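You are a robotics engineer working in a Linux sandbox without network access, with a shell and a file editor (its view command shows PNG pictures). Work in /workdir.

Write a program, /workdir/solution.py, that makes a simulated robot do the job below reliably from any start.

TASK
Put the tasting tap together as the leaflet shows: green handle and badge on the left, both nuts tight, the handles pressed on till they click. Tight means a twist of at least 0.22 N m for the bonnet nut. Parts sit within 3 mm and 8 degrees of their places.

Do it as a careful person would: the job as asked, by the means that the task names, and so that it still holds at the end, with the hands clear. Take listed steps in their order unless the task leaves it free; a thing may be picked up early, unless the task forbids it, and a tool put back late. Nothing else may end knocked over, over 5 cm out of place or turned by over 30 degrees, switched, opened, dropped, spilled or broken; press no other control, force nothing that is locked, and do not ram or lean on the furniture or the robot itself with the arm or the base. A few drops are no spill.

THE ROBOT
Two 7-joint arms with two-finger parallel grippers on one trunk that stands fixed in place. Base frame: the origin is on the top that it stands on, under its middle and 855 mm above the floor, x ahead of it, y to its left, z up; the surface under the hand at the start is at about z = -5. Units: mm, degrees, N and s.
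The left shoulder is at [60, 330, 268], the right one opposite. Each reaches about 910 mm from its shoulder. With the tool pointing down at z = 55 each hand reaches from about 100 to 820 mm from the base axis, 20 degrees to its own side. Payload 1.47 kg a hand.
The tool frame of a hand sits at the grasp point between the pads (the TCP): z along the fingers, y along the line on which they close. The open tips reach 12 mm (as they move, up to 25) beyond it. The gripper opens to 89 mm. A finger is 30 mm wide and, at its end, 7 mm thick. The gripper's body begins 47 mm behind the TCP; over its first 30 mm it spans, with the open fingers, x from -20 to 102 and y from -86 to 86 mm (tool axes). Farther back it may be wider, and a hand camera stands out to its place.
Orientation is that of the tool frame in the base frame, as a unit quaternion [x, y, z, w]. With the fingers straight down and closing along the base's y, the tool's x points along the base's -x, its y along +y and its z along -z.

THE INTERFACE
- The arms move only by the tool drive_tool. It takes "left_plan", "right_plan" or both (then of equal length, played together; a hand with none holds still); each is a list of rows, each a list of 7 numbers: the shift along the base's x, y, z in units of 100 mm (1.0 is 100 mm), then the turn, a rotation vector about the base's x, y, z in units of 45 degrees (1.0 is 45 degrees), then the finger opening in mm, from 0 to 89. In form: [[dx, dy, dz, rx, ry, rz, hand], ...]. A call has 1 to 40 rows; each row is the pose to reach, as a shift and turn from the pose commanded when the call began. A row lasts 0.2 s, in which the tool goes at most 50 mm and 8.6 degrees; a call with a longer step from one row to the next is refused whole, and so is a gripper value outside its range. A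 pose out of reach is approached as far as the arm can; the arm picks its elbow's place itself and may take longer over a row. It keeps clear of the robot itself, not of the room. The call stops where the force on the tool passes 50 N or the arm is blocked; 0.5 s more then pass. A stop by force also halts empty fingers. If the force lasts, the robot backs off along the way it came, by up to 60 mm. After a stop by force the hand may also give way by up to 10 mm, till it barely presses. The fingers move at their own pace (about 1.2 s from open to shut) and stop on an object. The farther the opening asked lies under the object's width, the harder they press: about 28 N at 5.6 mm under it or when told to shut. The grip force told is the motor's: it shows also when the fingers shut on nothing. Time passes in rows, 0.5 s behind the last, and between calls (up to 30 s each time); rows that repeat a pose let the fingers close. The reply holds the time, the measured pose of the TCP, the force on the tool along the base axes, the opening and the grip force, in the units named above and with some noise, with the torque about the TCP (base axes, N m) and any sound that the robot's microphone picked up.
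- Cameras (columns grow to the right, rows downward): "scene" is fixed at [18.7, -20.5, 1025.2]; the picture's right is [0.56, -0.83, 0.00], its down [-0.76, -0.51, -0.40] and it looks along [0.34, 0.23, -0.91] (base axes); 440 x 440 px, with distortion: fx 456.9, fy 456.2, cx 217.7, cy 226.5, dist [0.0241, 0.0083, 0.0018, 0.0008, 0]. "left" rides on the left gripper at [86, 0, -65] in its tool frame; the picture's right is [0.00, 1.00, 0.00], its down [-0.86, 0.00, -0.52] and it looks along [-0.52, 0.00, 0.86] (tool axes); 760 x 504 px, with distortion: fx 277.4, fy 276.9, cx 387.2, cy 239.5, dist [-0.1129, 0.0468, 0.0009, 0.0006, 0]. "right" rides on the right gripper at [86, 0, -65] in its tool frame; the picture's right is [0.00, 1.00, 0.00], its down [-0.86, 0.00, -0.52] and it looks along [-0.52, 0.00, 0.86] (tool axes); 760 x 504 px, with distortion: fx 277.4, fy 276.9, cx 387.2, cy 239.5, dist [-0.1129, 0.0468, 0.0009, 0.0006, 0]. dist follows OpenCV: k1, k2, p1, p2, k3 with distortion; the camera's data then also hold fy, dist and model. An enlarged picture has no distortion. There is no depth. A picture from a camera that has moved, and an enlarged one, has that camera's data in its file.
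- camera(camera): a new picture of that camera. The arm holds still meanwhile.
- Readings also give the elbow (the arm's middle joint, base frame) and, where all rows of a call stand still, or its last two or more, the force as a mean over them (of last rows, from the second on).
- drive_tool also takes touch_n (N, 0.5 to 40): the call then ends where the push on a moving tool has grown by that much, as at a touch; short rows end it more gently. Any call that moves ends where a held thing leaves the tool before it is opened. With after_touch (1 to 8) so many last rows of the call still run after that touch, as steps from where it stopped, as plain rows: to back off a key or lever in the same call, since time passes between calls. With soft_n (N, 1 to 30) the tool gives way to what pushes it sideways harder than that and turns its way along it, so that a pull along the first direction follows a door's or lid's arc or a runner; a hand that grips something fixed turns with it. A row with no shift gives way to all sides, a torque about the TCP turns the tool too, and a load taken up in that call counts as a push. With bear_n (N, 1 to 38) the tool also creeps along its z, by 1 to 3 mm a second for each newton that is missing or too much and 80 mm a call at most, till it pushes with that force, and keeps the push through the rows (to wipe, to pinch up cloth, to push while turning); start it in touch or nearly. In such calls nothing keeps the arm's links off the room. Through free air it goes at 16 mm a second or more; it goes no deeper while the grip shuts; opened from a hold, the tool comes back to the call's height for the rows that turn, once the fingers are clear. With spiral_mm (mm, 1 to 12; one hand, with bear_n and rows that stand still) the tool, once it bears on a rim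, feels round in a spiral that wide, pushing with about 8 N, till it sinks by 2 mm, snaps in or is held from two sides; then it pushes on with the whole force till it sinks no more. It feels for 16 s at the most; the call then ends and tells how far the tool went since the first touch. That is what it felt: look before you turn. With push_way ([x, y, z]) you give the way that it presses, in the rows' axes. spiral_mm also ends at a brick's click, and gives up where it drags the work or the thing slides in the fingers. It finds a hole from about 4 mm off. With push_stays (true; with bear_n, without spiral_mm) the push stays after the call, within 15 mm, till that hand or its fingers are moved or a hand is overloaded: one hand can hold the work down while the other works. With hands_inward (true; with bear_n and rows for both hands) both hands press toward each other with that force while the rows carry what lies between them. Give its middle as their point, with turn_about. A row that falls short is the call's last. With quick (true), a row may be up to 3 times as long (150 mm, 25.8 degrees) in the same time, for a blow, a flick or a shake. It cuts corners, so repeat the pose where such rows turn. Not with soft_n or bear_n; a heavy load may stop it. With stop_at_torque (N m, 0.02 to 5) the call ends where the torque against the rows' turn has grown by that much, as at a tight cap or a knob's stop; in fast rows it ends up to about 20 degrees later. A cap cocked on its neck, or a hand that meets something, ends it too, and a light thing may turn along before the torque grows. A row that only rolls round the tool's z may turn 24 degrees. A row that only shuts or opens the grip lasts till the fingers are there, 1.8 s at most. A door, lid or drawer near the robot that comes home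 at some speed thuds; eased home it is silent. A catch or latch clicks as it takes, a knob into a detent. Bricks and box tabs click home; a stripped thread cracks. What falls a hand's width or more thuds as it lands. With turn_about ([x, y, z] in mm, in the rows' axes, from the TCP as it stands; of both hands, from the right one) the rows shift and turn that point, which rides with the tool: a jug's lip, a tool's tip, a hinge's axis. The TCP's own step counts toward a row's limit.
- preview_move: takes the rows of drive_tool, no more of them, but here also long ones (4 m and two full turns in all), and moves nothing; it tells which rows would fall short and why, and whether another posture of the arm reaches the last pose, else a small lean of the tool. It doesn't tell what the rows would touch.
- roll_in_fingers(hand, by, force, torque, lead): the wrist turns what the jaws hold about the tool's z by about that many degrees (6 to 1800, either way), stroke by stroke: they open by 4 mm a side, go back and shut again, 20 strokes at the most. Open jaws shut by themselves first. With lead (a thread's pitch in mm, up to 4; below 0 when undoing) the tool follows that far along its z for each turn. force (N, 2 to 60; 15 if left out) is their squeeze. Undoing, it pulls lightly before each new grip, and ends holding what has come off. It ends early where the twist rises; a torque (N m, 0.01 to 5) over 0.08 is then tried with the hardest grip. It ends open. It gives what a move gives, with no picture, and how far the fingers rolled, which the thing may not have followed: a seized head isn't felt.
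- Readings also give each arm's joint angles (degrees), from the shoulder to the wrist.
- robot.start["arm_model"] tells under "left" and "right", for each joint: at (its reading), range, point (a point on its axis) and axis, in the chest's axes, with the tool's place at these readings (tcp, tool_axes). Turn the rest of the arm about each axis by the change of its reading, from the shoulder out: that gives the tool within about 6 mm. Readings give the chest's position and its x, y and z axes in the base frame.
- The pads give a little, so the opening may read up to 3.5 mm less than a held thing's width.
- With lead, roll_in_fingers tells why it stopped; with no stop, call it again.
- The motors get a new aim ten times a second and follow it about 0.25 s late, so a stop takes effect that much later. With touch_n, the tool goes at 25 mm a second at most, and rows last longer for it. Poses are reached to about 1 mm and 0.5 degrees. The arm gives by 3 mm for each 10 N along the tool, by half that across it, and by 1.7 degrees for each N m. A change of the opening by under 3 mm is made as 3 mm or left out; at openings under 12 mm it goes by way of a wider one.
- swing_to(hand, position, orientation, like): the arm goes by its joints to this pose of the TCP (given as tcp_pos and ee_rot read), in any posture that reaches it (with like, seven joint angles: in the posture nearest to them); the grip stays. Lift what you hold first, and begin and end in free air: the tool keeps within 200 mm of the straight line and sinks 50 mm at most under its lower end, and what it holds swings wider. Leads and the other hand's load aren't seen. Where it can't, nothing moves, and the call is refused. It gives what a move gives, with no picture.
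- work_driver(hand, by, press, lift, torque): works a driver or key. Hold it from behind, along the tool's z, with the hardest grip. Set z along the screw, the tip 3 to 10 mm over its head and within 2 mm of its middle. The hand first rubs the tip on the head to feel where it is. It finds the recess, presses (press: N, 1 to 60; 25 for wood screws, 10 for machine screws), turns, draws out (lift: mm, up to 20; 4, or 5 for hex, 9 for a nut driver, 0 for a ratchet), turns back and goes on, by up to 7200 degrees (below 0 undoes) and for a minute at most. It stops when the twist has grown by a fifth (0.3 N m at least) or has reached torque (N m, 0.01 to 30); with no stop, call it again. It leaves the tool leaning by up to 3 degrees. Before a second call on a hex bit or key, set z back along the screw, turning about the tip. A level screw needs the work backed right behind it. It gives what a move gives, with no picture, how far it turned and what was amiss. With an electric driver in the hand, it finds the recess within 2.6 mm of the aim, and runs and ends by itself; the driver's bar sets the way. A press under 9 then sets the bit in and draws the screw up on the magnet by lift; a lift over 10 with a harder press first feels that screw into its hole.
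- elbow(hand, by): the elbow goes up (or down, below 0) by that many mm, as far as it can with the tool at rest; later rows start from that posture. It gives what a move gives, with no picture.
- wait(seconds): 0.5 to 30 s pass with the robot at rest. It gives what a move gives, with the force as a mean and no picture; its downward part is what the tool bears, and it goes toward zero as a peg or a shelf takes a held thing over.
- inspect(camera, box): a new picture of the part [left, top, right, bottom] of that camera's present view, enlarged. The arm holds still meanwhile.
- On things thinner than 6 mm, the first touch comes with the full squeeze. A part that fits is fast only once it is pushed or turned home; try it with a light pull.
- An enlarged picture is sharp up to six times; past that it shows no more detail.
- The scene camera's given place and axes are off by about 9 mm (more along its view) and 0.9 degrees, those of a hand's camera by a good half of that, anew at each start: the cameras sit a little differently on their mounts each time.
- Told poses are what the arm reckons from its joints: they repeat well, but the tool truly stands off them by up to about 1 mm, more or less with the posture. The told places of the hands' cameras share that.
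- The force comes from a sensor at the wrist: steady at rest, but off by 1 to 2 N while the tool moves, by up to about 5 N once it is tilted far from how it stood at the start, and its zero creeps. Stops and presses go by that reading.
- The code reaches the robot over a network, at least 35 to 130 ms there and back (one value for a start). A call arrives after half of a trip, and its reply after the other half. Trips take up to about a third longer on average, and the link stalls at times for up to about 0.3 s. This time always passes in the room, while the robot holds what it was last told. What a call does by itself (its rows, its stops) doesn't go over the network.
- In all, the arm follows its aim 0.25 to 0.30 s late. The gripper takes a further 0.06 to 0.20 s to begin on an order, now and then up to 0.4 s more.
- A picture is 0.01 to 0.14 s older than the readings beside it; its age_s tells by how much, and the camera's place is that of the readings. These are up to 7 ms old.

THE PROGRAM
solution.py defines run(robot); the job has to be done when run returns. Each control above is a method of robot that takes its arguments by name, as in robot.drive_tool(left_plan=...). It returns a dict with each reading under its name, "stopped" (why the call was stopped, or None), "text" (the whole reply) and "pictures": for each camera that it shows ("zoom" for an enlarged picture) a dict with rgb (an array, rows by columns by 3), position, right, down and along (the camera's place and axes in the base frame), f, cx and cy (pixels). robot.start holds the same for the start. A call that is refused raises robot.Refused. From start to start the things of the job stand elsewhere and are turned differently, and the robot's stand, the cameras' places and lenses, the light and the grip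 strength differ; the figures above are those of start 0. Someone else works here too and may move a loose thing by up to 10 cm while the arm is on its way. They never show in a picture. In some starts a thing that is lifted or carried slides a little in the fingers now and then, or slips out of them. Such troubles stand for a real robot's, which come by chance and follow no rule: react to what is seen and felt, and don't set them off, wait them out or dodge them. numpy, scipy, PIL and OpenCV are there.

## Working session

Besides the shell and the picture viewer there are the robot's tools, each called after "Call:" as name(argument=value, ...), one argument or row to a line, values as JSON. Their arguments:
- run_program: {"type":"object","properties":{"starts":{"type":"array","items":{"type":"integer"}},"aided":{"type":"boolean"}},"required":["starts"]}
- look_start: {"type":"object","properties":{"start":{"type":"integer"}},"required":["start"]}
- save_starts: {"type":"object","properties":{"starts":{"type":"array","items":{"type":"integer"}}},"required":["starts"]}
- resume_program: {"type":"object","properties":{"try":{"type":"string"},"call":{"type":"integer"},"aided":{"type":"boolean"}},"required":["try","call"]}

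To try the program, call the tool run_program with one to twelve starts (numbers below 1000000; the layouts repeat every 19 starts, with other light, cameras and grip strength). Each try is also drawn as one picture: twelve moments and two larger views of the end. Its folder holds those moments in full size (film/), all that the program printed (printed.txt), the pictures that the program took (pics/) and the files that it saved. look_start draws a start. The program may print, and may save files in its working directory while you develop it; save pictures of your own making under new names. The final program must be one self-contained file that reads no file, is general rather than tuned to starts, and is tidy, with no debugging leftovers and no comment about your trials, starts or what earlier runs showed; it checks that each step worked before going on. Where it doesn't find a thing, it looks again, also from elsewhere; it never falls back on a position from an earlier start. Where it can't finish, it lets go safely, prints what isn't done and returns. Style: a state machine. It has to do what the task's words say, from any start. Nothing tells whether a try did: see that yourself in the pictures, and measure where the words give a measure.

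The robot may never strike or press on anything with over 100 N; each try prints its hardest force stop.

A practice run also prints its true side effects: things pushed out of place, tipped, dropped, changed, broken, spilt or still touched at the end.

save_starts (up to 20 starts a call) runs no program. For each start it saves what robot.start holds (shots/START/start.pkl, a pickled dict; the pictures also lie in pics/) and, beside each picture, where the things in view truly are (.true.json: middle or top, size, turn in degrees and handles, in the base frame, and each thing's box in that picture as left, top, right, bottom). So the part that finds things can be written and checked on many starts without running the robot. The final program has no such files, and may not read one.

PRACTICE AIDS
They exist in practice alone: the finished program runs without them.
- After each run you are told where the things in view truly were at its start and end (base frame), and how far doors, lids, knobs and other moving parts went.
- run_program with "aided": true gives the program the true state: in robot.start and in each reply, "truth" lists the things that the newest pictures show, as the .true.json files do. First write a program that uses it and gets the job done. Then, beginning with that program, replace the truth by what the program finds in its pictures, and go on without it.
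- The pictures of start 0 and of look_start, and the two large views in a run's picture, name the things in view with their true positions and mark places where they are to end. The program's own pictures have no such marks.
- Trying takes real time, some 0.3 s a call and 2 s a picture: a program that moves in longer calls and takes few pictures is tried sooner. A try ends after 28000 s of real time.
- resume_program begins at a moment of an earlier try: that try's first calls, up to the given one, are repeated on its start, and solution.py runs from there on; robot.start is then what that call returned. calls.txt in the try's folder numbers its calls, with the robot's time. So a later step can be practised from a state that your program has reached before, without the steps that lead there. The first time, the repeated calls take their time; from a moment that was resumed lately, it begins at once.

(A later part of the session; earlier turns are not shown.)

```bash
cd /workdir && ls -la . dev runs && cat runs/010_start13/printed.txt | cut -c1-600 | head -120
```

```text
.:
total 48
drwxr-xr-x  7 agent agent 4096 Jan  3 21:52 .
drwxr-xr-x 22 root  root  4096 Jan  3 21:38 ..
drwxr-xr-x  2 agent agent 4096 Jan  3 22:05 dev
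-rw-r--r--  1 agent agent  799 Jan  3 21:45 mont.py
drwxr-xr-x  2 agent agent 4096 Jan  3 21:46 pics
drwxr-xr-x 12 agent agent 4096 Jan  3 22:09 runs
drwxr-xr-x 21 agent agent 4096 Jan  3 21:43 shots
-rw-r--r--  1 agent agent 7098 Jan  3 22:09 solution.py
drwxr-xr-x  3 agent agent 4096 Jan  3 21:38 start0
-rw-r--r--  1 agent agent 1269 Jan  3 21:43 tab.py

dev:
total 64
drwxr-xr-x 2 agent agent 4096 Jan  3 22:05 .
drwxr-xr-x 7 agent agent 4096 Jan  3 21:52 ..
-rw-r--r-- 1 agent agent 1004 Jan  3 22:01 aid.py
-rw-r--r-- 1 agent agent 2221 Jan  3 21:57 ba0.py
-rw-r--r-- 1 agent agent 2278 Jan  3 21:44 base0.py
-rw-r--r-- 1 agent agent 3202 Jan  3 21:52 base1.py
-rw-r--r-- 1 agent agent  699 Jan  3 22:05 exp_head.py
-rw-r--r-- 1 agent agent  625 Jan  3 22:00 k2.py
-rw-r--r-- 1 agent agent 1098 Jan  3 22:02 k3.py
-rw-r--r-- 1 agent agent 1195 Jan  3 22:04 k4.py
-rw-r--r-- 1 agent agent 2982 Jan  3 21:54 kin.py
-rw-r--r-- 1 agent agent  900 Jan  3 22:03 kin_only.py
-rw-r--r-- 1 agent agent  248 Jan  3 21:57 m0.npy
-rw-r--r-- 1 agent agent  981 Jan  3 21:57 me1.py
-rw-r--r-- 1 agent agent  770 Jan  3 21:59 room.py
-rw-r--r-- 1 agent agent 2693 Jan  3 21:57 vis0.py

runs:
total 48
drwxr-xr-x 12 agent agent 4096 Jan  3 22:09 .
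drwxr-xr-x  7 agent agent 4096 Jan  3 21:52 ..
drwxr-xr-x  3 agent agent 4096 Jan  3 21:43 002_start1
drwxr-xr-x  4 agent agent 4096 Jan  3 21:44 003_start0
drwxr-xr-x  4 agent agent 4096 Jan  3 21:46 004_start0
drwxr-xr-x  4 agent agent 4096 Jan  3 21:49 005_start0
drwxr-xr-x  4 agent agent 4096 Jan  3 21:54 006_start0
drwxr-xr-x  4 agent agent 4096 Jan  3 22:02 007_start2
drwxr-xr-x  4 agent agent 4096 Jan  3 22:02 007_start7
drwxr-xr-x  4 agent agent 4096 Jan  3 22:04 008_start7
drwxr-xr-x  4 agent agent 4096 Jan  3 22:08 009_start13
drwxr-xr-x  4 agent agent 4096 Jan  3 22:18 010_start13
{'stopped': None, 'time_s': 112.2, 'fingers rolled': 360.0, 'strokes': 3}
   tcp [-30.   58.  214.6] F [0.3, 0.2, -0.1] [-0.02, 0.05, -0.01] w 52.5 0.1 [([-30.1, 58.2, 196.0], 0, 0), ([-82.9, -252.8, 10.0], -23, 0)]
{'stopped': None, 'time_s': 141.6, 'fingers rolled': 360.0, 'strokes': 3}
   tcp [-29.9  58.1 212.2] F [0.4, 0.2, 0.1] [-0.04, 0.07, -0.01] w 52.5 0.0 [([-30.1, 58.2, 194.0], 1, 0), ([-82.9, -252.8, 10.0], -23, 0)]
{'stopped': None, 'time_s': 171.2, 'fingers rolled': 360.0, 'strokes': 3}
   tcp [-30.4  58.3 210.5] F [0.2, 0.0, -0.1] [0.0, 0.05, -0.01] w 52.5 0.1 [([-30.1, 58.2, 192.0], 1, 0), ([-82.9, -252.8, 10.0], -23, 0)]
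{'stopped': 'the twist at the wrist rose to the torque asked for', 'time_s': 184.5, 'fingers rolled': 1.0, 'strokes': 2}
   tcp [-30.5  58.3 210.5] F [0.4, 0.1, 0.1] [-0.02, 0.07, 0.0] w 52.8 0.1 [([-30.1, 58.2, 192.0], -4, 0), ([-82.9, -252.8, 10.0], -23, 0)]
right [358.  11. 212.] -56 err [0. 0. 0.] [0. 0. 0.] [31.6, -2.0, 17.2, 121.7, 0.5, 60.5, 105.0] []
right [358.  11. 212.] -56 err [0. 0. 0.] [0. 0. 0.] [31.6, -2.1, 17.2, 121.8, 0.5, 60.5, 105.1] []
   tcp [-30.5  58.3 210.5] F [0.3, 0.2, 0.2] [0.01, 0.06, -0.03] w 33.9 27.9 [([-30.1, 58.2, 192.0], -4, 0), ([-82.9, -252.8, 10.0], -23, 0)]
{'stopped': None, 'time_s': 189.2, "right joints allow a turn about the tool's z of": [70.0, -280.0]}
   tcp [-30.5  58.3 210.5] F [0.2, 0.1, 0.1] [0.02, 0.0, -0.05] w 33.9 28.0 [([-30.1, 58.2, 192.0], -4, 0), ([-82.9, -252.8, 10.0], -23, 0)]
{'stopped': None, 'time_s': 190.6, "right joints allow a turn about the tool's z of": [70.0, -280.0]}
   tcp [-30.5  58.3 210.5] F [-0.3, -0.8, 0.3] [0.08, -0.15, 0.24] w 33.9 28.2 [([-30.1, 58.2, 192.0], -4, 0), ([-82.9, -252.8, 10.0], -23, 0)]
{'stopped': None, 'time_s': 192.0, "right joints allow a turn about the tool's z of": [60.0, -280.0]}
   tcp [-30.5  58.3 210.5] F [0.0, -0.3, 0.5] [-0.04, 0.04, 0.31] w 33.9 27.9 [([-30.1, 58.2, 192.0], -4, 0), ([-82.9, -252.8, 10.0], -23, 0)]
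{'stopped': None, 'time_s': 193.4, "right joints allow a turn about the tool's z of": [60.0, -280.0]}
   tcp [-30.5  58.4 210.5] F [0.3, 0.0, 0.4] [-0.05, 0.05, 0.32] w 33.9 27.7 [([-30.1, 58.2, 192.0], -4, 0), ([-82.9, -252.8, 10.0], -23, 0)]
right [358.  11. 212.] -58 err [ 0.  -0.1 -0.1] [-0.  -0.  -0.5] [31.6, -2.0, 17.2, 121.8, 0.5, 60.5, 106.7] []
right [358.  10. 312.] 135 err [-0.2  0.2 -0.2] [ 0.2 -0.2  0.1] [36.3, -5.6, 11.9, 109.3, 1.1, 76.0, -87.3] []
right [ 321. -246.  352.] -105 err [-0.1 -0.6  0.5] [ 0.2 -0.  -0.4] [-12.5, -42.9, 18.9, 130.1, 12.8, 91.2, 107.2] []
right [ 394. -323.  302.] -105 err [ 0.8 -0.  -0.1] [-0.2  0.4  0.2] [-17.5, -29.2, 15.0, 131.0, 7.2, 77.7, 98.8] []
right [ 394. -323.  132.] -105 err [-1.1  0.5  0.1] [-0.1 -0.5 -0.3] [-17.2, -19.7, 19.0, 153.0, 8.8, 45.6, 99.8] []
right [ 394. -323.   64.] -105 err [ 0.5  0.2 -0.7] [ 0.3 -0.2  0.2] [-18.7, -7.5, 20.7, 156.3, 5.6, 30.7, 101.7] []
right [ 394. -323.   64.] -105 err [ 0.2 -0.   0.9] [-0.   0.3  0.2] [-18.7, -7.6, 20.8, 156.0, 5.2, 31.4, 102.2] []
right [ 394. -323.   65.] -105 err [ 0.1  0.  -0.1] [-0.1 -0.1 -0.1] [-18.8, -7.6, 20.9, 156.1, 4.9, 31.3, 102.5] []
   tcp [  90.3 -255.    62.8] F [0.3, 0.1, -0.2] [-0.04, 0.06, 0.0] w 8.1 28.4 [([90.3, -254.3, 32.0], 0, 0), ([89.5, -169.7, 32.0], 0, 0)]
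right [ 394. -323.  132.] -105 err [-0.1  0.1  0. ] [-0.1  0.2  0.1] [-17.2, -19.0, 18.9, 152.3, 8.2, 46.3, 99.7] []
   tcp [  89.9 -255.   130. ] F [0.4, 0.2, -0.5] [-0.03, 0.07, -0.01] w 8.1 28.1 [([90.3, -254.3, 100.0], 0, 0), ([89.5, -169.7, 32.0], 0, 0)]
right [ 394. -323.  312.] -105 err [-0.2 -0.6 -0.3] [-0.3 -0.  -0.4] [-17.6, -29.8, 14.7, 129.9, 7.2, 79.0, 99.2] []
right [436. -42. 312.] -105 err [-0.4  0.6 -0.1] [ 0.5 -0.2  0. ] [-9.2, -2.4, 45.6, 105.1, 2.0, 76.1, 140.8] []
right [436. -42. 276.] -105 err [ 0.7 -0.2 -0.2] [-0.3 -0.   0. ] [-8.7, -1.1, 45.8, 109.9, 0.6, 70.9, 141.7] []
right [436. -42. 276.] -105 err [-0.1  0.2  0.8] [ 0.3  0.2 -0.1] [-8.8, -1.3, 45.7, 109.9, 1.3, 71.0, 141.4] []
   tcp [ 58.5  26.6 274.8] F [0.3, 0.1, -0.5] [-0.03, 0.05, -0.01] w 8.1 28.0 [([58.9, 27.1, 244.0], 0, 0), ([89.5, -169.7, 32.0], 0, 0)]
stop stopped in row 18 (right hand): the force on the tool changed by as much as was asked; the commanded pose now lies on the row's line, as far along as the tool got
right [436. -42. 247.] -105 err [ 0.5 -0.2  7.8] [-0.2 -0.1 -0.1] [-8.3, -0.4, 45.7, 112.8, 0.0, 67.4, 142.3] ["stopped in row 18 (right hand): the force on the tool changed by as much as was asked; the commanded pose now lies on the row's line, as far along as the tool got"]
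   tcp [ 59.2  26.4 252.8] F [1.1, 0.4, 0.7] [-0.05, 0.03, -0.01] w 8.1 27.7 [([59.2, 26.1, 222.0], 0, 0), ([89.5, -169.7, 32.0], 0, 0)]
bear 12 ["right joints allow a turn about the tool's z of: [30.0, -310.0]"]
   tcp [ 59.3  26.8 252.8] F [-1.1, -1.3, 10.9] [-0.16, 0.16, -0.01] w 8.1 27.6 [([59.9, 27.3, 222.0], 0, 0), ([89.5, -169.7, 32.0], 0, 0)]
right [436. -42. 255.] -105 err [-0.1 -0.3  0. ] [ 0.   0.2 -0. ] [-8.2, -0.2, 45.6, 112.7, -0.1, 67.5, 142.4] []
right [436. -42. 332.] -105 err [-0.7 -0.3 -6.9] [ 0.2 -0.  -0.1] [-8.0, -2.1, 44.5, 102.7, 1.7, 78.7, 141.1] []
   tcp [ 58.1  26.  323.1] F [0.5, 0.1, -0.3] [-0.02, 0.1, -0.01] w 29.9 0.0 [([60.1, 26.4, 222.0], 0, 0), ([89.5, -169.7, 32.0], 0, 0)]
right [ 311. -244.  352.] 135 err [-0.2  0.5  0.5] [0.  0.  0.5] [30.9, -41.7, -7.5, 131.3, -4.9, 90.1, -110.3] []
right [ 297. -297.  302.] 135 err [ 0.2 -0.4 -0.4] [ 0.2  0.2 -0.1] [27.7, -50.2, -13.0, 143.3, -9.8, 86.2, -115.1] []
right [ 297. -297.  152.] 135 err [-0.1 -0.   0.3] [-0.1  0.1 -0.1] [25.8, -46.5, -18.4, 165.9, -15.3, 60.2, -114.4] []
right [ 297. -297.   77.] 135 err [ 0.2 -0.1  0. ] [-0.2 -0.3 -0.1] [25.0, -33.6, -22.0, 173.2, -19.4, 39.8, -113.7] []
right [ 297. -297.   77.] 135 err [ 0.3 -0.2  0.1] [ 0.2 -0.2 -0.1] [25.0, -33.6, -22.6, 173.1, -19.1, 39.8, -114.2] []
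right [ 297. -297.   77.] 135 err [0.1 0.  0. ] [0. 0. 0.] [25.0, -33.6, -22.5, 173.1, -19.1, 39.8, -114.2] []
   tcp [  -9.5 -255.1   75.1] F [0.5, 0.2, 0.0] [-0.05, 0.08, 0.0] w 26.4 27.7 [([-9.8, -255.1, 42.0], 0, 0), ([-9.7, -170.2, 42.0], 0, 0)]
right [ 297. -297.  152.] 135 err [-0.7  0.4 -0.4] [0.  0.  0.4] [26.1, -46.8, -18.6, 166.1, -15.6, 60.1, -114.5] []
   tcp [ -10.7 -254.8  149.6] F [0.3, 0.1, -0.7] [-0.01, 0.07, -0.01] w 26.4 27.8 [([-11.1, -254.4, 116.0], 1, 0), ([-9.7, -170.2, 42.0], 0, 0)]
right [ 297. -297.  352.] 135 err [ 0.2 -0.3  0.8] [-0.1  0.  -0.1] [28.0, -47.8, -11.6, 133.8, -8.7, 93.4, -115.3] []
right [358.  10. 352.] 135 err [ 0.8 -0.9  0.4] [ 0.1  0.1 -0.2] [37.8, -5.2, 10.2, 102.2, 1.1, 82.8, -87.1] []
right [358.  10. 320.] 135 err [-0.1  1.8 -1. ] [-0.1  0.1  0.3] [37.9, -5.1, 10.5, 107.5, 1.1, 77.6, -87.3] []
right [358.  10. 320.] 135 err [-0.2 -0.7  0.1] [ 0.3 -0.2 -0.1] [37.7, -5.9, 10.4, 108.3, 1.1, 77.1, -87.0] []
   tcp [-30.   56.8 318.1] F [0.4, 0.3, -0.5] [-0.05, 0.07, 0.0] w 26.4 27.6 [([-29.8, 57.3, 285.0], 0, 0), ([-9.7, -170.2, 42.0], 0, 0)]
stop stopped in row 9 (right hand): the force on the tool changed by as much as was asked; the commanded pose now lies on the row's line, as far along as the tool got
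right [358.  10. 277.] 135 err [ 0.2  0.3 18.5] [ 0.   0.1 -0.2] [37.7, -5.2, 10.6, 111.5, 1.1, 73.7, -87.0] ["stopped in row 9 (right hand): the force on the tool changed by as much as was asked; the commanded pose now lies on the row's line, as far along as the tool got"]
   tcp [-29.9  57.9 293.5] F [0.7, 0.4, 0.6] [-0.05, 0.06, -0.01] w 26.4 28.1 [([-30.1, 58.2, 260.0], 0, 0), ([-9.7, -170.2, 42.0], 0, 0)]
bear 6 ["right joints allow a turn about the tool's z of: [260.0, -90.0]"]
{'stopped': None, 'time_s': 264.9, "right joints allow a turn about the tool's z of": [260.0, -90.0]}
   tcp [-30.1  57.9 293.3] F [0.6, 0.2, 4.5] [-0.09, 0.04, -0.01] w 26.4 28.2 [([-30.1, 58.2, 260.0], 0, 0), ([-9.7, -170.2, 42.0], 0, 0)]
bear 12 ["right joints allow a turn about the tool's z of: [260.0, -90.0]"]
{'stopped': None, 'time_s': 266.1, "right joints allow a turn about the tool's z of": [260.0, -90.0]}
   tcp [-29.8  58.5 293.3] F [-0.2, -0.6, 12.1] [-0.17, 0.17, -0.01] w 26.4 28.2 [([-30.1, 58.2, 260.0], 0, 0), ([-9.7, -170.2, 42.0], 0, 0)]
bear 18 ["right joints allow a turn about the tool's z of: [260.0, -90.0]"]
{'stopped': None, 'time_s': 267.3, "right joints allow a turn about the tool's z of": [260.0, -90.0]}
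   tcp [-29.6  58.7 293.1] F [-0.9, -0.9, 17.8] [-0.17, 0.19, -0.01] w 26.4 27.7 [([-30.3, 59.2, 260.0], 0, 0), ([-9.7, -170.2, 42.0], 0, 0)]
bear 25 ["right joints allow a turn about the tool's z of: [260.0, -90.0]", 'heard: snap']
{'stopped': None, 'time_s': 268.5, "right joints allow a turn about the tool's z of": [260.0, -90.0], 'heard': 'snap'}
   tcp [-29.   59.1 291.7] F [-0.7, -1.3, 22.1] [-0.18, 0.2, -0.01] w 26.4 27.6 [([-29.4, 59.4, 259.0], 0, 1), ([-9.7, -170.2, 42.0], 0, 0)]
bear 32 ["right joints allow a turn about the tool's z of: [260.0, -90.0]"]
{'stopped': None, 'time_s': 269.7, "right joints allow a turn about the tool's z of": [260.0, -90.0]}
   tcp [-28.7  60.1 291.4] F [-1.3, -1.5, 30.5] [-0.21, 0.26, -0.01] w 26.4 27.8 [([-29.4, 59.4, 259.0], 0, 1), ([-9.7, -170.2, 42.0], 0, 0)]
bear 38 ["right joints allow a turn about the tool's z of: [260.0, -90.0]"]
{'stopped': None, 'time_s': 270.9, "right joints allow a turn about the tool's z of": [260.0, -90.0]}
   tcp [-27.9  61.3 288. ] F [-1.7, -1.8, 33.1] [-0.24, 0.28, -0.03] w 26.4 27.4 [([-28.7, 60.7, 259.0], 1, 2), ([-9.7, -170.2, 42.0], 0, 0)]
{'stopped': None, 'time_s': 273.6, "right joints allow a turn about the tool's z of": [260.0, -90.0]}
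   tcp [-27.9  61.  287.8] F [-0.4, -0.3, 27.5] [-0.15, 0.2, -0.01] w 26.4 27.7 [([-28.4, 59.7, 259.0], 1, 2), ([-9.7, -170.2, 42.0], 0, 0)]
right [361.  13. 290.] 135 err [-0.8 -0.7  0.2] [0. 0. 0.] [37.5, -5.5, 10.7, 113.0, 1.2, 71.3, -87.1] []
right [358.  10. 372.] 135 err [ -2.7  -2.7 -18.9] [-0.8  0.6  0.3] [37.3, -4.9, 10.9, 101.5, 0.8, 84.3, -87.3] []
   tcp [-31.9  54.2 351.1] F [0.6, 0.1, -0.2] [-0.02, 0.09, -0.01] w 45.2 0.0 [([-30.1, 58.2, 259.0], 1, 0), ([-9.7, -170.2, 42.0], 0, 0)]
```

```bash
cd /workdir && cat dev/base1.py dev/aid.py dev/kin.py dev/k4.py dev/vis0.py mont.py
```

```text
import numpy as np, cv2, pickle
from scipy.spatial.transform import Rotation as Rot
from PIL import Image
DOWN=Rot.from_quat([0,1,0,0])
def rz(d): return Rot.from_euler('z',d,degrees=True)
def ry(d): return Rot.from_euler('y',d,degrees=True)
def rx(d): return Rot.from_euler('x',d,degrees=True)
def wrap(a): return (a+180)%360-180
def orient(c,lean=(0,0,0)): return Rot.from_rotvec(lean,degrees=True)*rz(c-180)*DOWN
def split(R):
    z=R.apply([0,0,1]); ax=np.cross([0,0,-1],z); s=np.linalg.norm(ax)
    lean=ax/s*np.degrees(np.arctan2(s,-z[2])) if s>1e-9 else np.zeros(3)
    x=(Rot.from_rotvec(-lean,degrees=True)*R).apply([1,0,0])
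    return np.degrees(np.arctan2(x[1],x[0])),lean
class B:
    def __init__(s,robot):
        s.r=robot; s.last=robot.start
        s.w={h:min(89,s.last[h+'_width']) for h in('left','right')}
    def p(s,h): return np.array(s.last[h+'_tcp_pos'],float)
    def R(s,h): return Rot.from_quat(s.last[h+'_ee_rot'])
    def bearing(s,h,p,R):
        w=p-R.apply([0,0,250])-[60,330 if h=='left' else -330,0]
        return np.degrees(np.arctan2(w[1],w[0]))
    def move(s,h,p=None,R=None,w=None,step=45,hold=0,**k):
        p0,R0=s.p(h),s.R(h)
        p=p0 if p is None else np.array(p,float); R=R0 if R is None else R; w=s.w[h] if w is None else w
        c0,l0=split(R0); c1,l1=split(R)
        g=s.bearing(h,p0,R0)+s.last[h+'_joint angles'][6]*(1 if h=='left' else -1)
        c0=g+wrap(c0-g); b=s.bearing(h,p,R); c1=b+wrap(c1-b)
        n=int(max(1,np.ceil(np.linalg.norm(p-p0)/step),np.ceil((abs(c1-c0)+np.linalg.norm(l1-l0))/8.3)))
        poses=[(p0+(p-p0)*i/n,orient(c0+(c1-c0)*i/n,l0+(l1-l0)*i/n)) for i in range(1,n+1)]
        poses+=[poses[-1]]*hold
        while poses:
            part,poses=poses[:20],poses[20:]
            rows=[list((a-p0)/100)+list((r*R0.inv()).as_rotvec(degrees=True)/45)+[w] for a,r in part]
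            o=s.r.drive_tool(**{h+'_plan':rows},**k); s.last=o; p0,R0=part[-1]
            if o['stopped']: print('stop',o['stopped']); break
        s.w[h]=w
        e=s.p(h)-p; er=(s.R(h)*R.inv()).as_rotvec(degrees=True)
        print(h,np.round(p),round(c1),'err',np.round(e,1),np.round(er,1),o[h+'_joint angles'],[l for l in o['text'].split('\n') if not l.startswith(('left','right','chest','time'))])
        return o
    def save(s,name,pic):
        pickle.dump(pic,open(name+'.pkl','wb')); Image.fromarray(pic['rgb'][::-1,::-1]).save(name+'.png')
    def cam(s,h,name):
        o=s.r.camera(camera=h); s.save(name,o['pictures'][h]); return o
    def zoom(s,h,pic,P,half,name):
        u,v=proj(pic,P)
        o=s.r.inspect(camera=h,box=[int(u-half),int(v-half),int(u+half),int(v+half)]); s.save(name,o['pictures']['zoom']); return o
def proj(pic,P):
    d=np.array(P,float)-pic['position']; z=d@pic['along']; x=d@pic['right']/z; y=d@pic['down']/z
    k=pic.get('dist')
    if k is not None:
        r=x*x+y*y; g=1+k[0]*r+k[1]*r*r
        x,y=x*g+2*k[2]*x*y+k[3]*(r+2*x*x), y*g+k[2]*(r+2*y*y)+2*k[3]*x*y
    return pic['cx']+pic['f']*x, pic['cy']+pic.get('fy',pic['f'])*y
def look_pose(target,dist,yaw,pitch):
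    R=rz(yaw)*ry(pitch-58.85)*DOWN
    al=R.apply([-0.5174,0,0.8557])
    return np.array(target)-al*dist-R.apply([86,0,-65]),R
from scipy.optimize import least_squares
def tower_from_truth(things):
    nom={'tap lever':[(-10,190),(-10,280)],'seal ring':[(-95,190),(-95,280)],'drip grid':[(90,225)],'tap badge':[(90,-170),(90,-255)],'tap tower':[(0,0)]}
    g=[t for t in things if t['name']=='drip grid'][0]
    yaw=g['yaw']+90; c=np.array(g['centre'])-rz(yaw).apply([90,225,15])
    def f(x):
        r=[]
        for t in things:
            if t['name'] in nom:
                p=rz(-x[2]).apply(np.array(t['centre'])-[x[0],x[1],0])[:2]
                r+=list(min((p-n for n in nom[t['name']]),key=np.linalg.norm))
        return r
    x=least_squares(f,[c[0],c[1],yaw]).x
    return np.array([x[0],x[1],c[2]]),x[2]
def tell(b,h,T,yaw,name=None):
    o=b.last; print('   tcp',np.round(rz(-yaw).apply(b.p(h)-T),1),'F',o[h+'_ft_force'],o[h+'_ft_torque'],'w',o[h+'_width'],o[h+'_gripper_force'],[(np.round(rz(-yaw).apply(t['centre']-T),1).tolist(),round(t['yaw']+90-yaw),t['tilt']) for t in o.get('truth',[]) if t['name']==name])
import numpy as np,pickle,json
from scipy.spatial.transform import Rotation as Rot
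from scipy.optimize import least_squares
from base1 import *
class Kin:
    def __init__(s,start,h):
        m=start['arm_model'][h]; s.at=np.array(m['at']); s.rng=np.array(m['range']); c=np.array(start['chest position'])
        s.P=np.array(m['point'])+c; s.A=np.array(m['axis']); s.tcp=np.array(m['tcp'])+c; s.R=np.array(m['tool_axes']).T
    def fk(s,q):
        M=Rot.from_rotvec(s.A*np.radians(q-s.at)[:,None]).as_matrix()
        R=np.eye(3); t=np.zeros(3); P=[];A=[]
        for i in range(7):
            P.append(R@s.P[i]+t);A.append(R@s.A[i])
            t=t+R@(s.P[i]-M[i]@s.P[i]); R=R@M[i]
        return R@s.tcp+t,R@s.R,np.array(P),np.array(A)
    def ik(s,p,R,q0,w=0.02):
        def f(q):
            a,b,_,_=s.fk(q); return np.r_[a-p,Rot.from_matrix(b@R.as_matrix().T).as_rotvec()*200,w*(q-q0)]
        r=least_squares(f,np.clip(q0,s.rng[:,0]+3.1,s.rng[:,1]-3.1),bounds=(s.rng[:,0]+3,s.rng[:,1]-3))
        return r.x,np.linalg.norm(r.fun[:6])
def layout(s):
    T={}
    for c in ['scene','left','right']:
        for t in json.load(open(f'/workdir/shots/{s%19}/pics/000_{c}.true.json'))['things']: T[(t['name'],tuple(t['centre']))]=t
    nom={'tap lever':[(-10,190),(-10,280)],'seal ring':[(-95,190),(-95,280)],'drip grid':[(90,225)],'tap badge':[(90,-170),(90,-255)],'tap tower':[(0,0)]}
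    g=[t for t in T.values() if t['name']=='drip grid'][0]
    yaw=g['yaw']+90; c=np.array(g['centre'])-rz(yaw).apply([90,225,15])
    def f(x):
        r=[]
        for t in T.values():
            if t['name'] in nom:
                p=rz(-x[2]).apply(np.array(t['centre'])-[x[0],x[1],0])[:2]
                r+=list(min((p-n for n in nom[t['name']]),key=np.linalg.norm))
        return r
    x=least_squares(f,[c[0],c[1],yaw]).x
    return np.array([x[0],x[1],c[2]]),x[2],list(T.values())
if __name__=='__main__':
    np.set_printoptions(precision=1,suppress=True,linewidth=200)
    d=pickle.load(open('../shots/0/start.pkl','rb')); K=Kin(d,'left')
    for q in ([48.8, -113.1, -33.0, 181.2, -55.9, 113.6, 89.2],[-42.1, -60.8, 22.0, 175.8, 19.8, 64.9, 94.4],[68.1, -52.8, -32.4, 138.6, -24.1, 81.5, 2.8],[28.9, -58.6, -45.5, 146.1, -9.4, 80.8, 102.8]):
        p,R,P,A=K.fk(np.array(q)); print(p,'elbow',P[3],'wrist',P[5],np.linalg.norm(P[5]-P[0]),'tower frame',rz(-4).apply(P[[3,5]]-[354,173,4]))
    print(K.fk(np.zeros(7)))
    for s in range(19):
        T,yaw,_=layout(s); o=f'{s} {T} {yaw:.1f} shoulders {rz(-yaw).apply([60,330,0]-T)[:2]} {rz(-yaw).apply([60,-330,0]-T)[:2]}'
        for P in ((-95,190,38),(-95,280,38),(-10,190,80)):
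            p=T+rz(yaw).apply(P); v=p-[60,330,0]; b=np.degrees(np.arctan2(v[1],v[0]))
            for lean in range(0,45,4):
                q,e=K.ik(p,orient(b,rz(b).apply([0,lean,0])),np.array([-b,-30,0,160,0,60,0.]))
                if e<1:break
            o+=f' | r {np.hypot(*v[:2]):.0f} lean {lean} {np.round(q[[1,3,5]])}'
        print(o)
from kin import *
import re
np.set_printoptions(precision=0,suppress=True,linewidth=220)
d=pickle.load(open('../shots/0/start.pkl','rb')); K=Kin(d,'left')
def follow(q,p,R,n=20,w=np.ones(7)):
    p0,R0,_,_=K.fk(q); R0=Rot.from_matrix(R0); rv=(R*R0.inv()).as_rotvec()
    for i in range(1,n+1):
        pt=p0+(p-p0)*i/n; Rt=Rot.from_rotvec(rv*i/n)*R0
        for it in range(3):
            a,b,P,A=K.fk(q); J=np.r_[np.cross(A,a-P).T,200*A.T]*w; e=np.r_[pt-a,200*Rot.from_matrix(Rt.as_matrix()@b.T).as_rotvec()]
            q=q+w*np.degrees(J.T@np.linalg.solve(J@J.T+np.eye(6)*4,e))
    return q
T,yaw,_=layout(7)
L=[np.array(eval(re.findall(r'\[[^\[]*,[^\[]*\]',l)[0])) for l in open('../runs/008_start7/printed.txt') if l.startswith(('left','swing','('))]
for t in np.linspace(0,1,7):
    p,R,J,_=K.fk(L[0]+(L[1]-L[0])*t); print(rz(-yaw).apply(p-T),rz(-yaw).apply(J[5]-T))
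for a,b in zip(L[1:],L[2:]):
    p,R,_,_=K.fk(b); print(follow(a,p,Rot.from_matrix(R))-b)
L=[np.array(eval(re.findall(r'\[[^\[]*,[^\[]*\]',l)[0])) for l in open('../runs/007_start2/printed.txt') if l.startswith('left')]
print()
for a,b in zip(L,L[1:]):
    p,R,_,_=K.fk(b); print(follow(a,p,Rot.from_matrix(R))-b,end='')
import numpy as np,cv2,pickle
from scipy.spatial.transform import Rotation as Rot
from scipy.optimize import least_squares
from base1 import rz,rx,ry
np.set_printoptions(precision=2,suppress=True,linewidth=200)
class View:
    def __init__(s,pic,mount=np.zeros(6)):
        s.pic=pic; s.rgb=pic['rgb'].astype(np.float32); s.set(mount)
    def set(s,m):
        p=s.pic; A=np.array([p['right'],p['down'],p['along']]).T
        s.o=p['position']+A@m[:3]; s.A=A@Rot.from_rotvec(m[3:6],degrees=True).as_matrix(); s.k=1+(m[6]/100 if len(m)>6 else 0); return s
    def project(s,P):
        p=s.pic; d=(np.asarray(P,float)-s.o)@s.A; x=d[...,0]/d[...,2]; y=d[...,1]/d[...,2]
        k=p.get('dist')
        if k is not None:
            r=x*x+y*y; g=1+k[0]*r+k[1]*r*r
            x,y=x*g+2*k[2]*x*y+k[3]*(r+2*x*x), y*g+k[2]*(r+2*y*y)+2*k[3]*x*y
        return np.stack([p['cx']+p['f']*x*s.k,p['cy']+p.get('fy',p['f'])*y*s.k],-1)
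    def ray(s,uv):
        p=s.pic; d=s.A@np.array([(uv[0]-p['cx'])/p['f']/s.k,(uv[1]-p['cy'])/p['f']/s.k,1]); return d/np.linalg.norm(d)
    def hit(s,uv,z):
        d=s.ray(uv); return s.o+d*(z-s.o[2])/d[2]
def load(f,m=np.zeros(6)): return View(pickle.load(open(f,'rb')),m)
def circle(r,z,n=48):
    a=np.arange(n)*2*np.pi/n; return np.c_[r*np.cos(a),r*np.sin(a),np.full(n,z)]
def search(img,uv,n,reach):
    t=np.arange(-reach-1,reach+2); P=(uv[:,None]+n[:,None]*t[None,:,None]).astype(np.float32)
    v=cv2.remap(img,P[...,0],P[...,1],cv2.INTER_LINEAR,borderMode=cv2.BORDER_REPLICATE)
    g=v[:,:-2]-v[:,2:]; g=np.linalg.norm(g,axis=2) if g.ndim==3 else g
    i=np.clip(g.argmax(1),1,g.shape[1]-2); k=np.arange(len(i)); a,b,c=g[k,i-1],g[k,i],g[k,i+1]
    return i-reach+np.clip(0.5*(a-c)/np.minimum(a-2*b+c,-1e-6),-1,1),b
def normals(uv):
    t=np.roll(uv,-1,0)-np.roll(uv,1,0); n=np.c_[t[:,1],-t[:,0]]; n/=np.linalg.norm(n,axis=1)[:,None]
    return n*np.sign(((uv-uv.mean(0))*n).sum())
def tri(vs,uvs):
    A=0;b=0
    for v,uv in zip(vs,uvs):
        d=v.ray(uv); M=np.eye(3)-np.outer(d,d); A=A+M; b=b+M@v.o
    return np.linalg.solve(A,b)
def ortho(v,O,ex,ey,nx,ny,s=8):
    # picture of the plane O + a*ex + b*ey with a 5 mm scale
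    a,b=np.meshgrid(np.arange(-nx*s,nx*s)/s,np.arange(ny*s,-ny*s,-1)/s)
    uv=v.project(O+a[...,None]*ex+b[...,None]*ey).astype(np.float32)
    im=cv2.remap(v.rgb,uv[...,0],uv[...,1],cv2.INTER_CUBIC); im=np.clip(im/np.percentile(im,99.5),0,1)**.8*255; im=im.astype(np.uint8).copy()
    st=5 if s>=6 else 10
    for i in range(-(nx//st)*st,nx,st):
        for j in range(-(ny//st)*st,ny,st): cv2.circle(im,(int((i+nx)*s),int((ny-j)*s)),2 if i==0 or j==0 else 1,(255,0,255) if i%(2*st) or j%(2*st) else (255,0,0),-1)
    return im
import sys
from PIL import Image
import numpy as np
def mont(out,files,cols=2,scale=1.0,gain=True):
    ims=[]
    for f in files:
        im=Image.open(f).convert('RGB') if isinstance(f,str) else Image.fromarray(f)
        a=np.asarray(im).astype(float)
        if gain:
            a=np.clip(a/max(np.percentile(a,99.5),1),0,1)**0.8*255
        im=Image.fromarray(a.astype(np.uint8))
        if scale!=1: im=im.resize((int(im.width*scale),int(im.height*scale)),Image.LANCZOS)
        ims.append(im)
    w=max(i.width for i in ims);h=max(i.height for i in ims)
    W=Image.new('RGB',(w*cols,h*((len(ims)+cols-1)//cols)))
    for i,im in enumerate(ims): W.paste(im,(i%cols*w,i//cols*h))
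    W.save(out)
if __name__=='__main__':
    mont(sys.argv[1],sys.argv[4:],int(sys.argv[2]),float(sys.argv[3]))
```

```bash
cd /workdir && R=runs/010_start13 && ls $R && python mont.py /tmp/m1.png 3 0.7 $R/n4z.png $R/b0z.png $R/b1z.png $R/b2z.png $R/b3z.png $R/bs2z.png $R/h1z.png $R/h2z.png $R/h3z.png; R=runs/009_start13; python mont.py /tmp/m2.png 3 0.7 $R/l0z.png $R/l1z.png $R/l2z.png $R/l3z.png $R/r0z.png $R/r1z.png $R/r2z.png $R/r4z.png $R/n0z.png $R/n1z.png $R/n2z.png $R/n3z.png
```

```text
b0.pkl
b0.png
b0z.pkl
b0z.png
b1.pkl
b1.png
b1z.pkl
b1z.png
b2.pkl
b2.png
b2z.pkl
b2z.png
b3.pkl
b3.png
b3z.pkl
b3z.png
bs.pkl
bs.png
bs2.pkl
bs2.png
bs2z.pkl
bs2z.png
bsz.pkl
bsz.png
calls.txt
film
film.png
h0.pkl
h0.png
h0z.pkl
h0z.png
h1.pkl
h1.png
h1z.pkl
h1z.png
h2.pkl
h2.png
h2z.pkl
h2z.png
h3.pkl
h3.png
h3z.pkl
h3z.png
hs.pkl
hs.png
hs2.pkl
hs2.png
hs2z.pkl
hs2z.png
hsz.pkl
hsz.png
n4.pkl
n4.png
n4z.pkl
n4z.png
ns2.pkl
ns2.png
ns2z.pkl
ns2z.png
pics
printed.txt
solution.py
```

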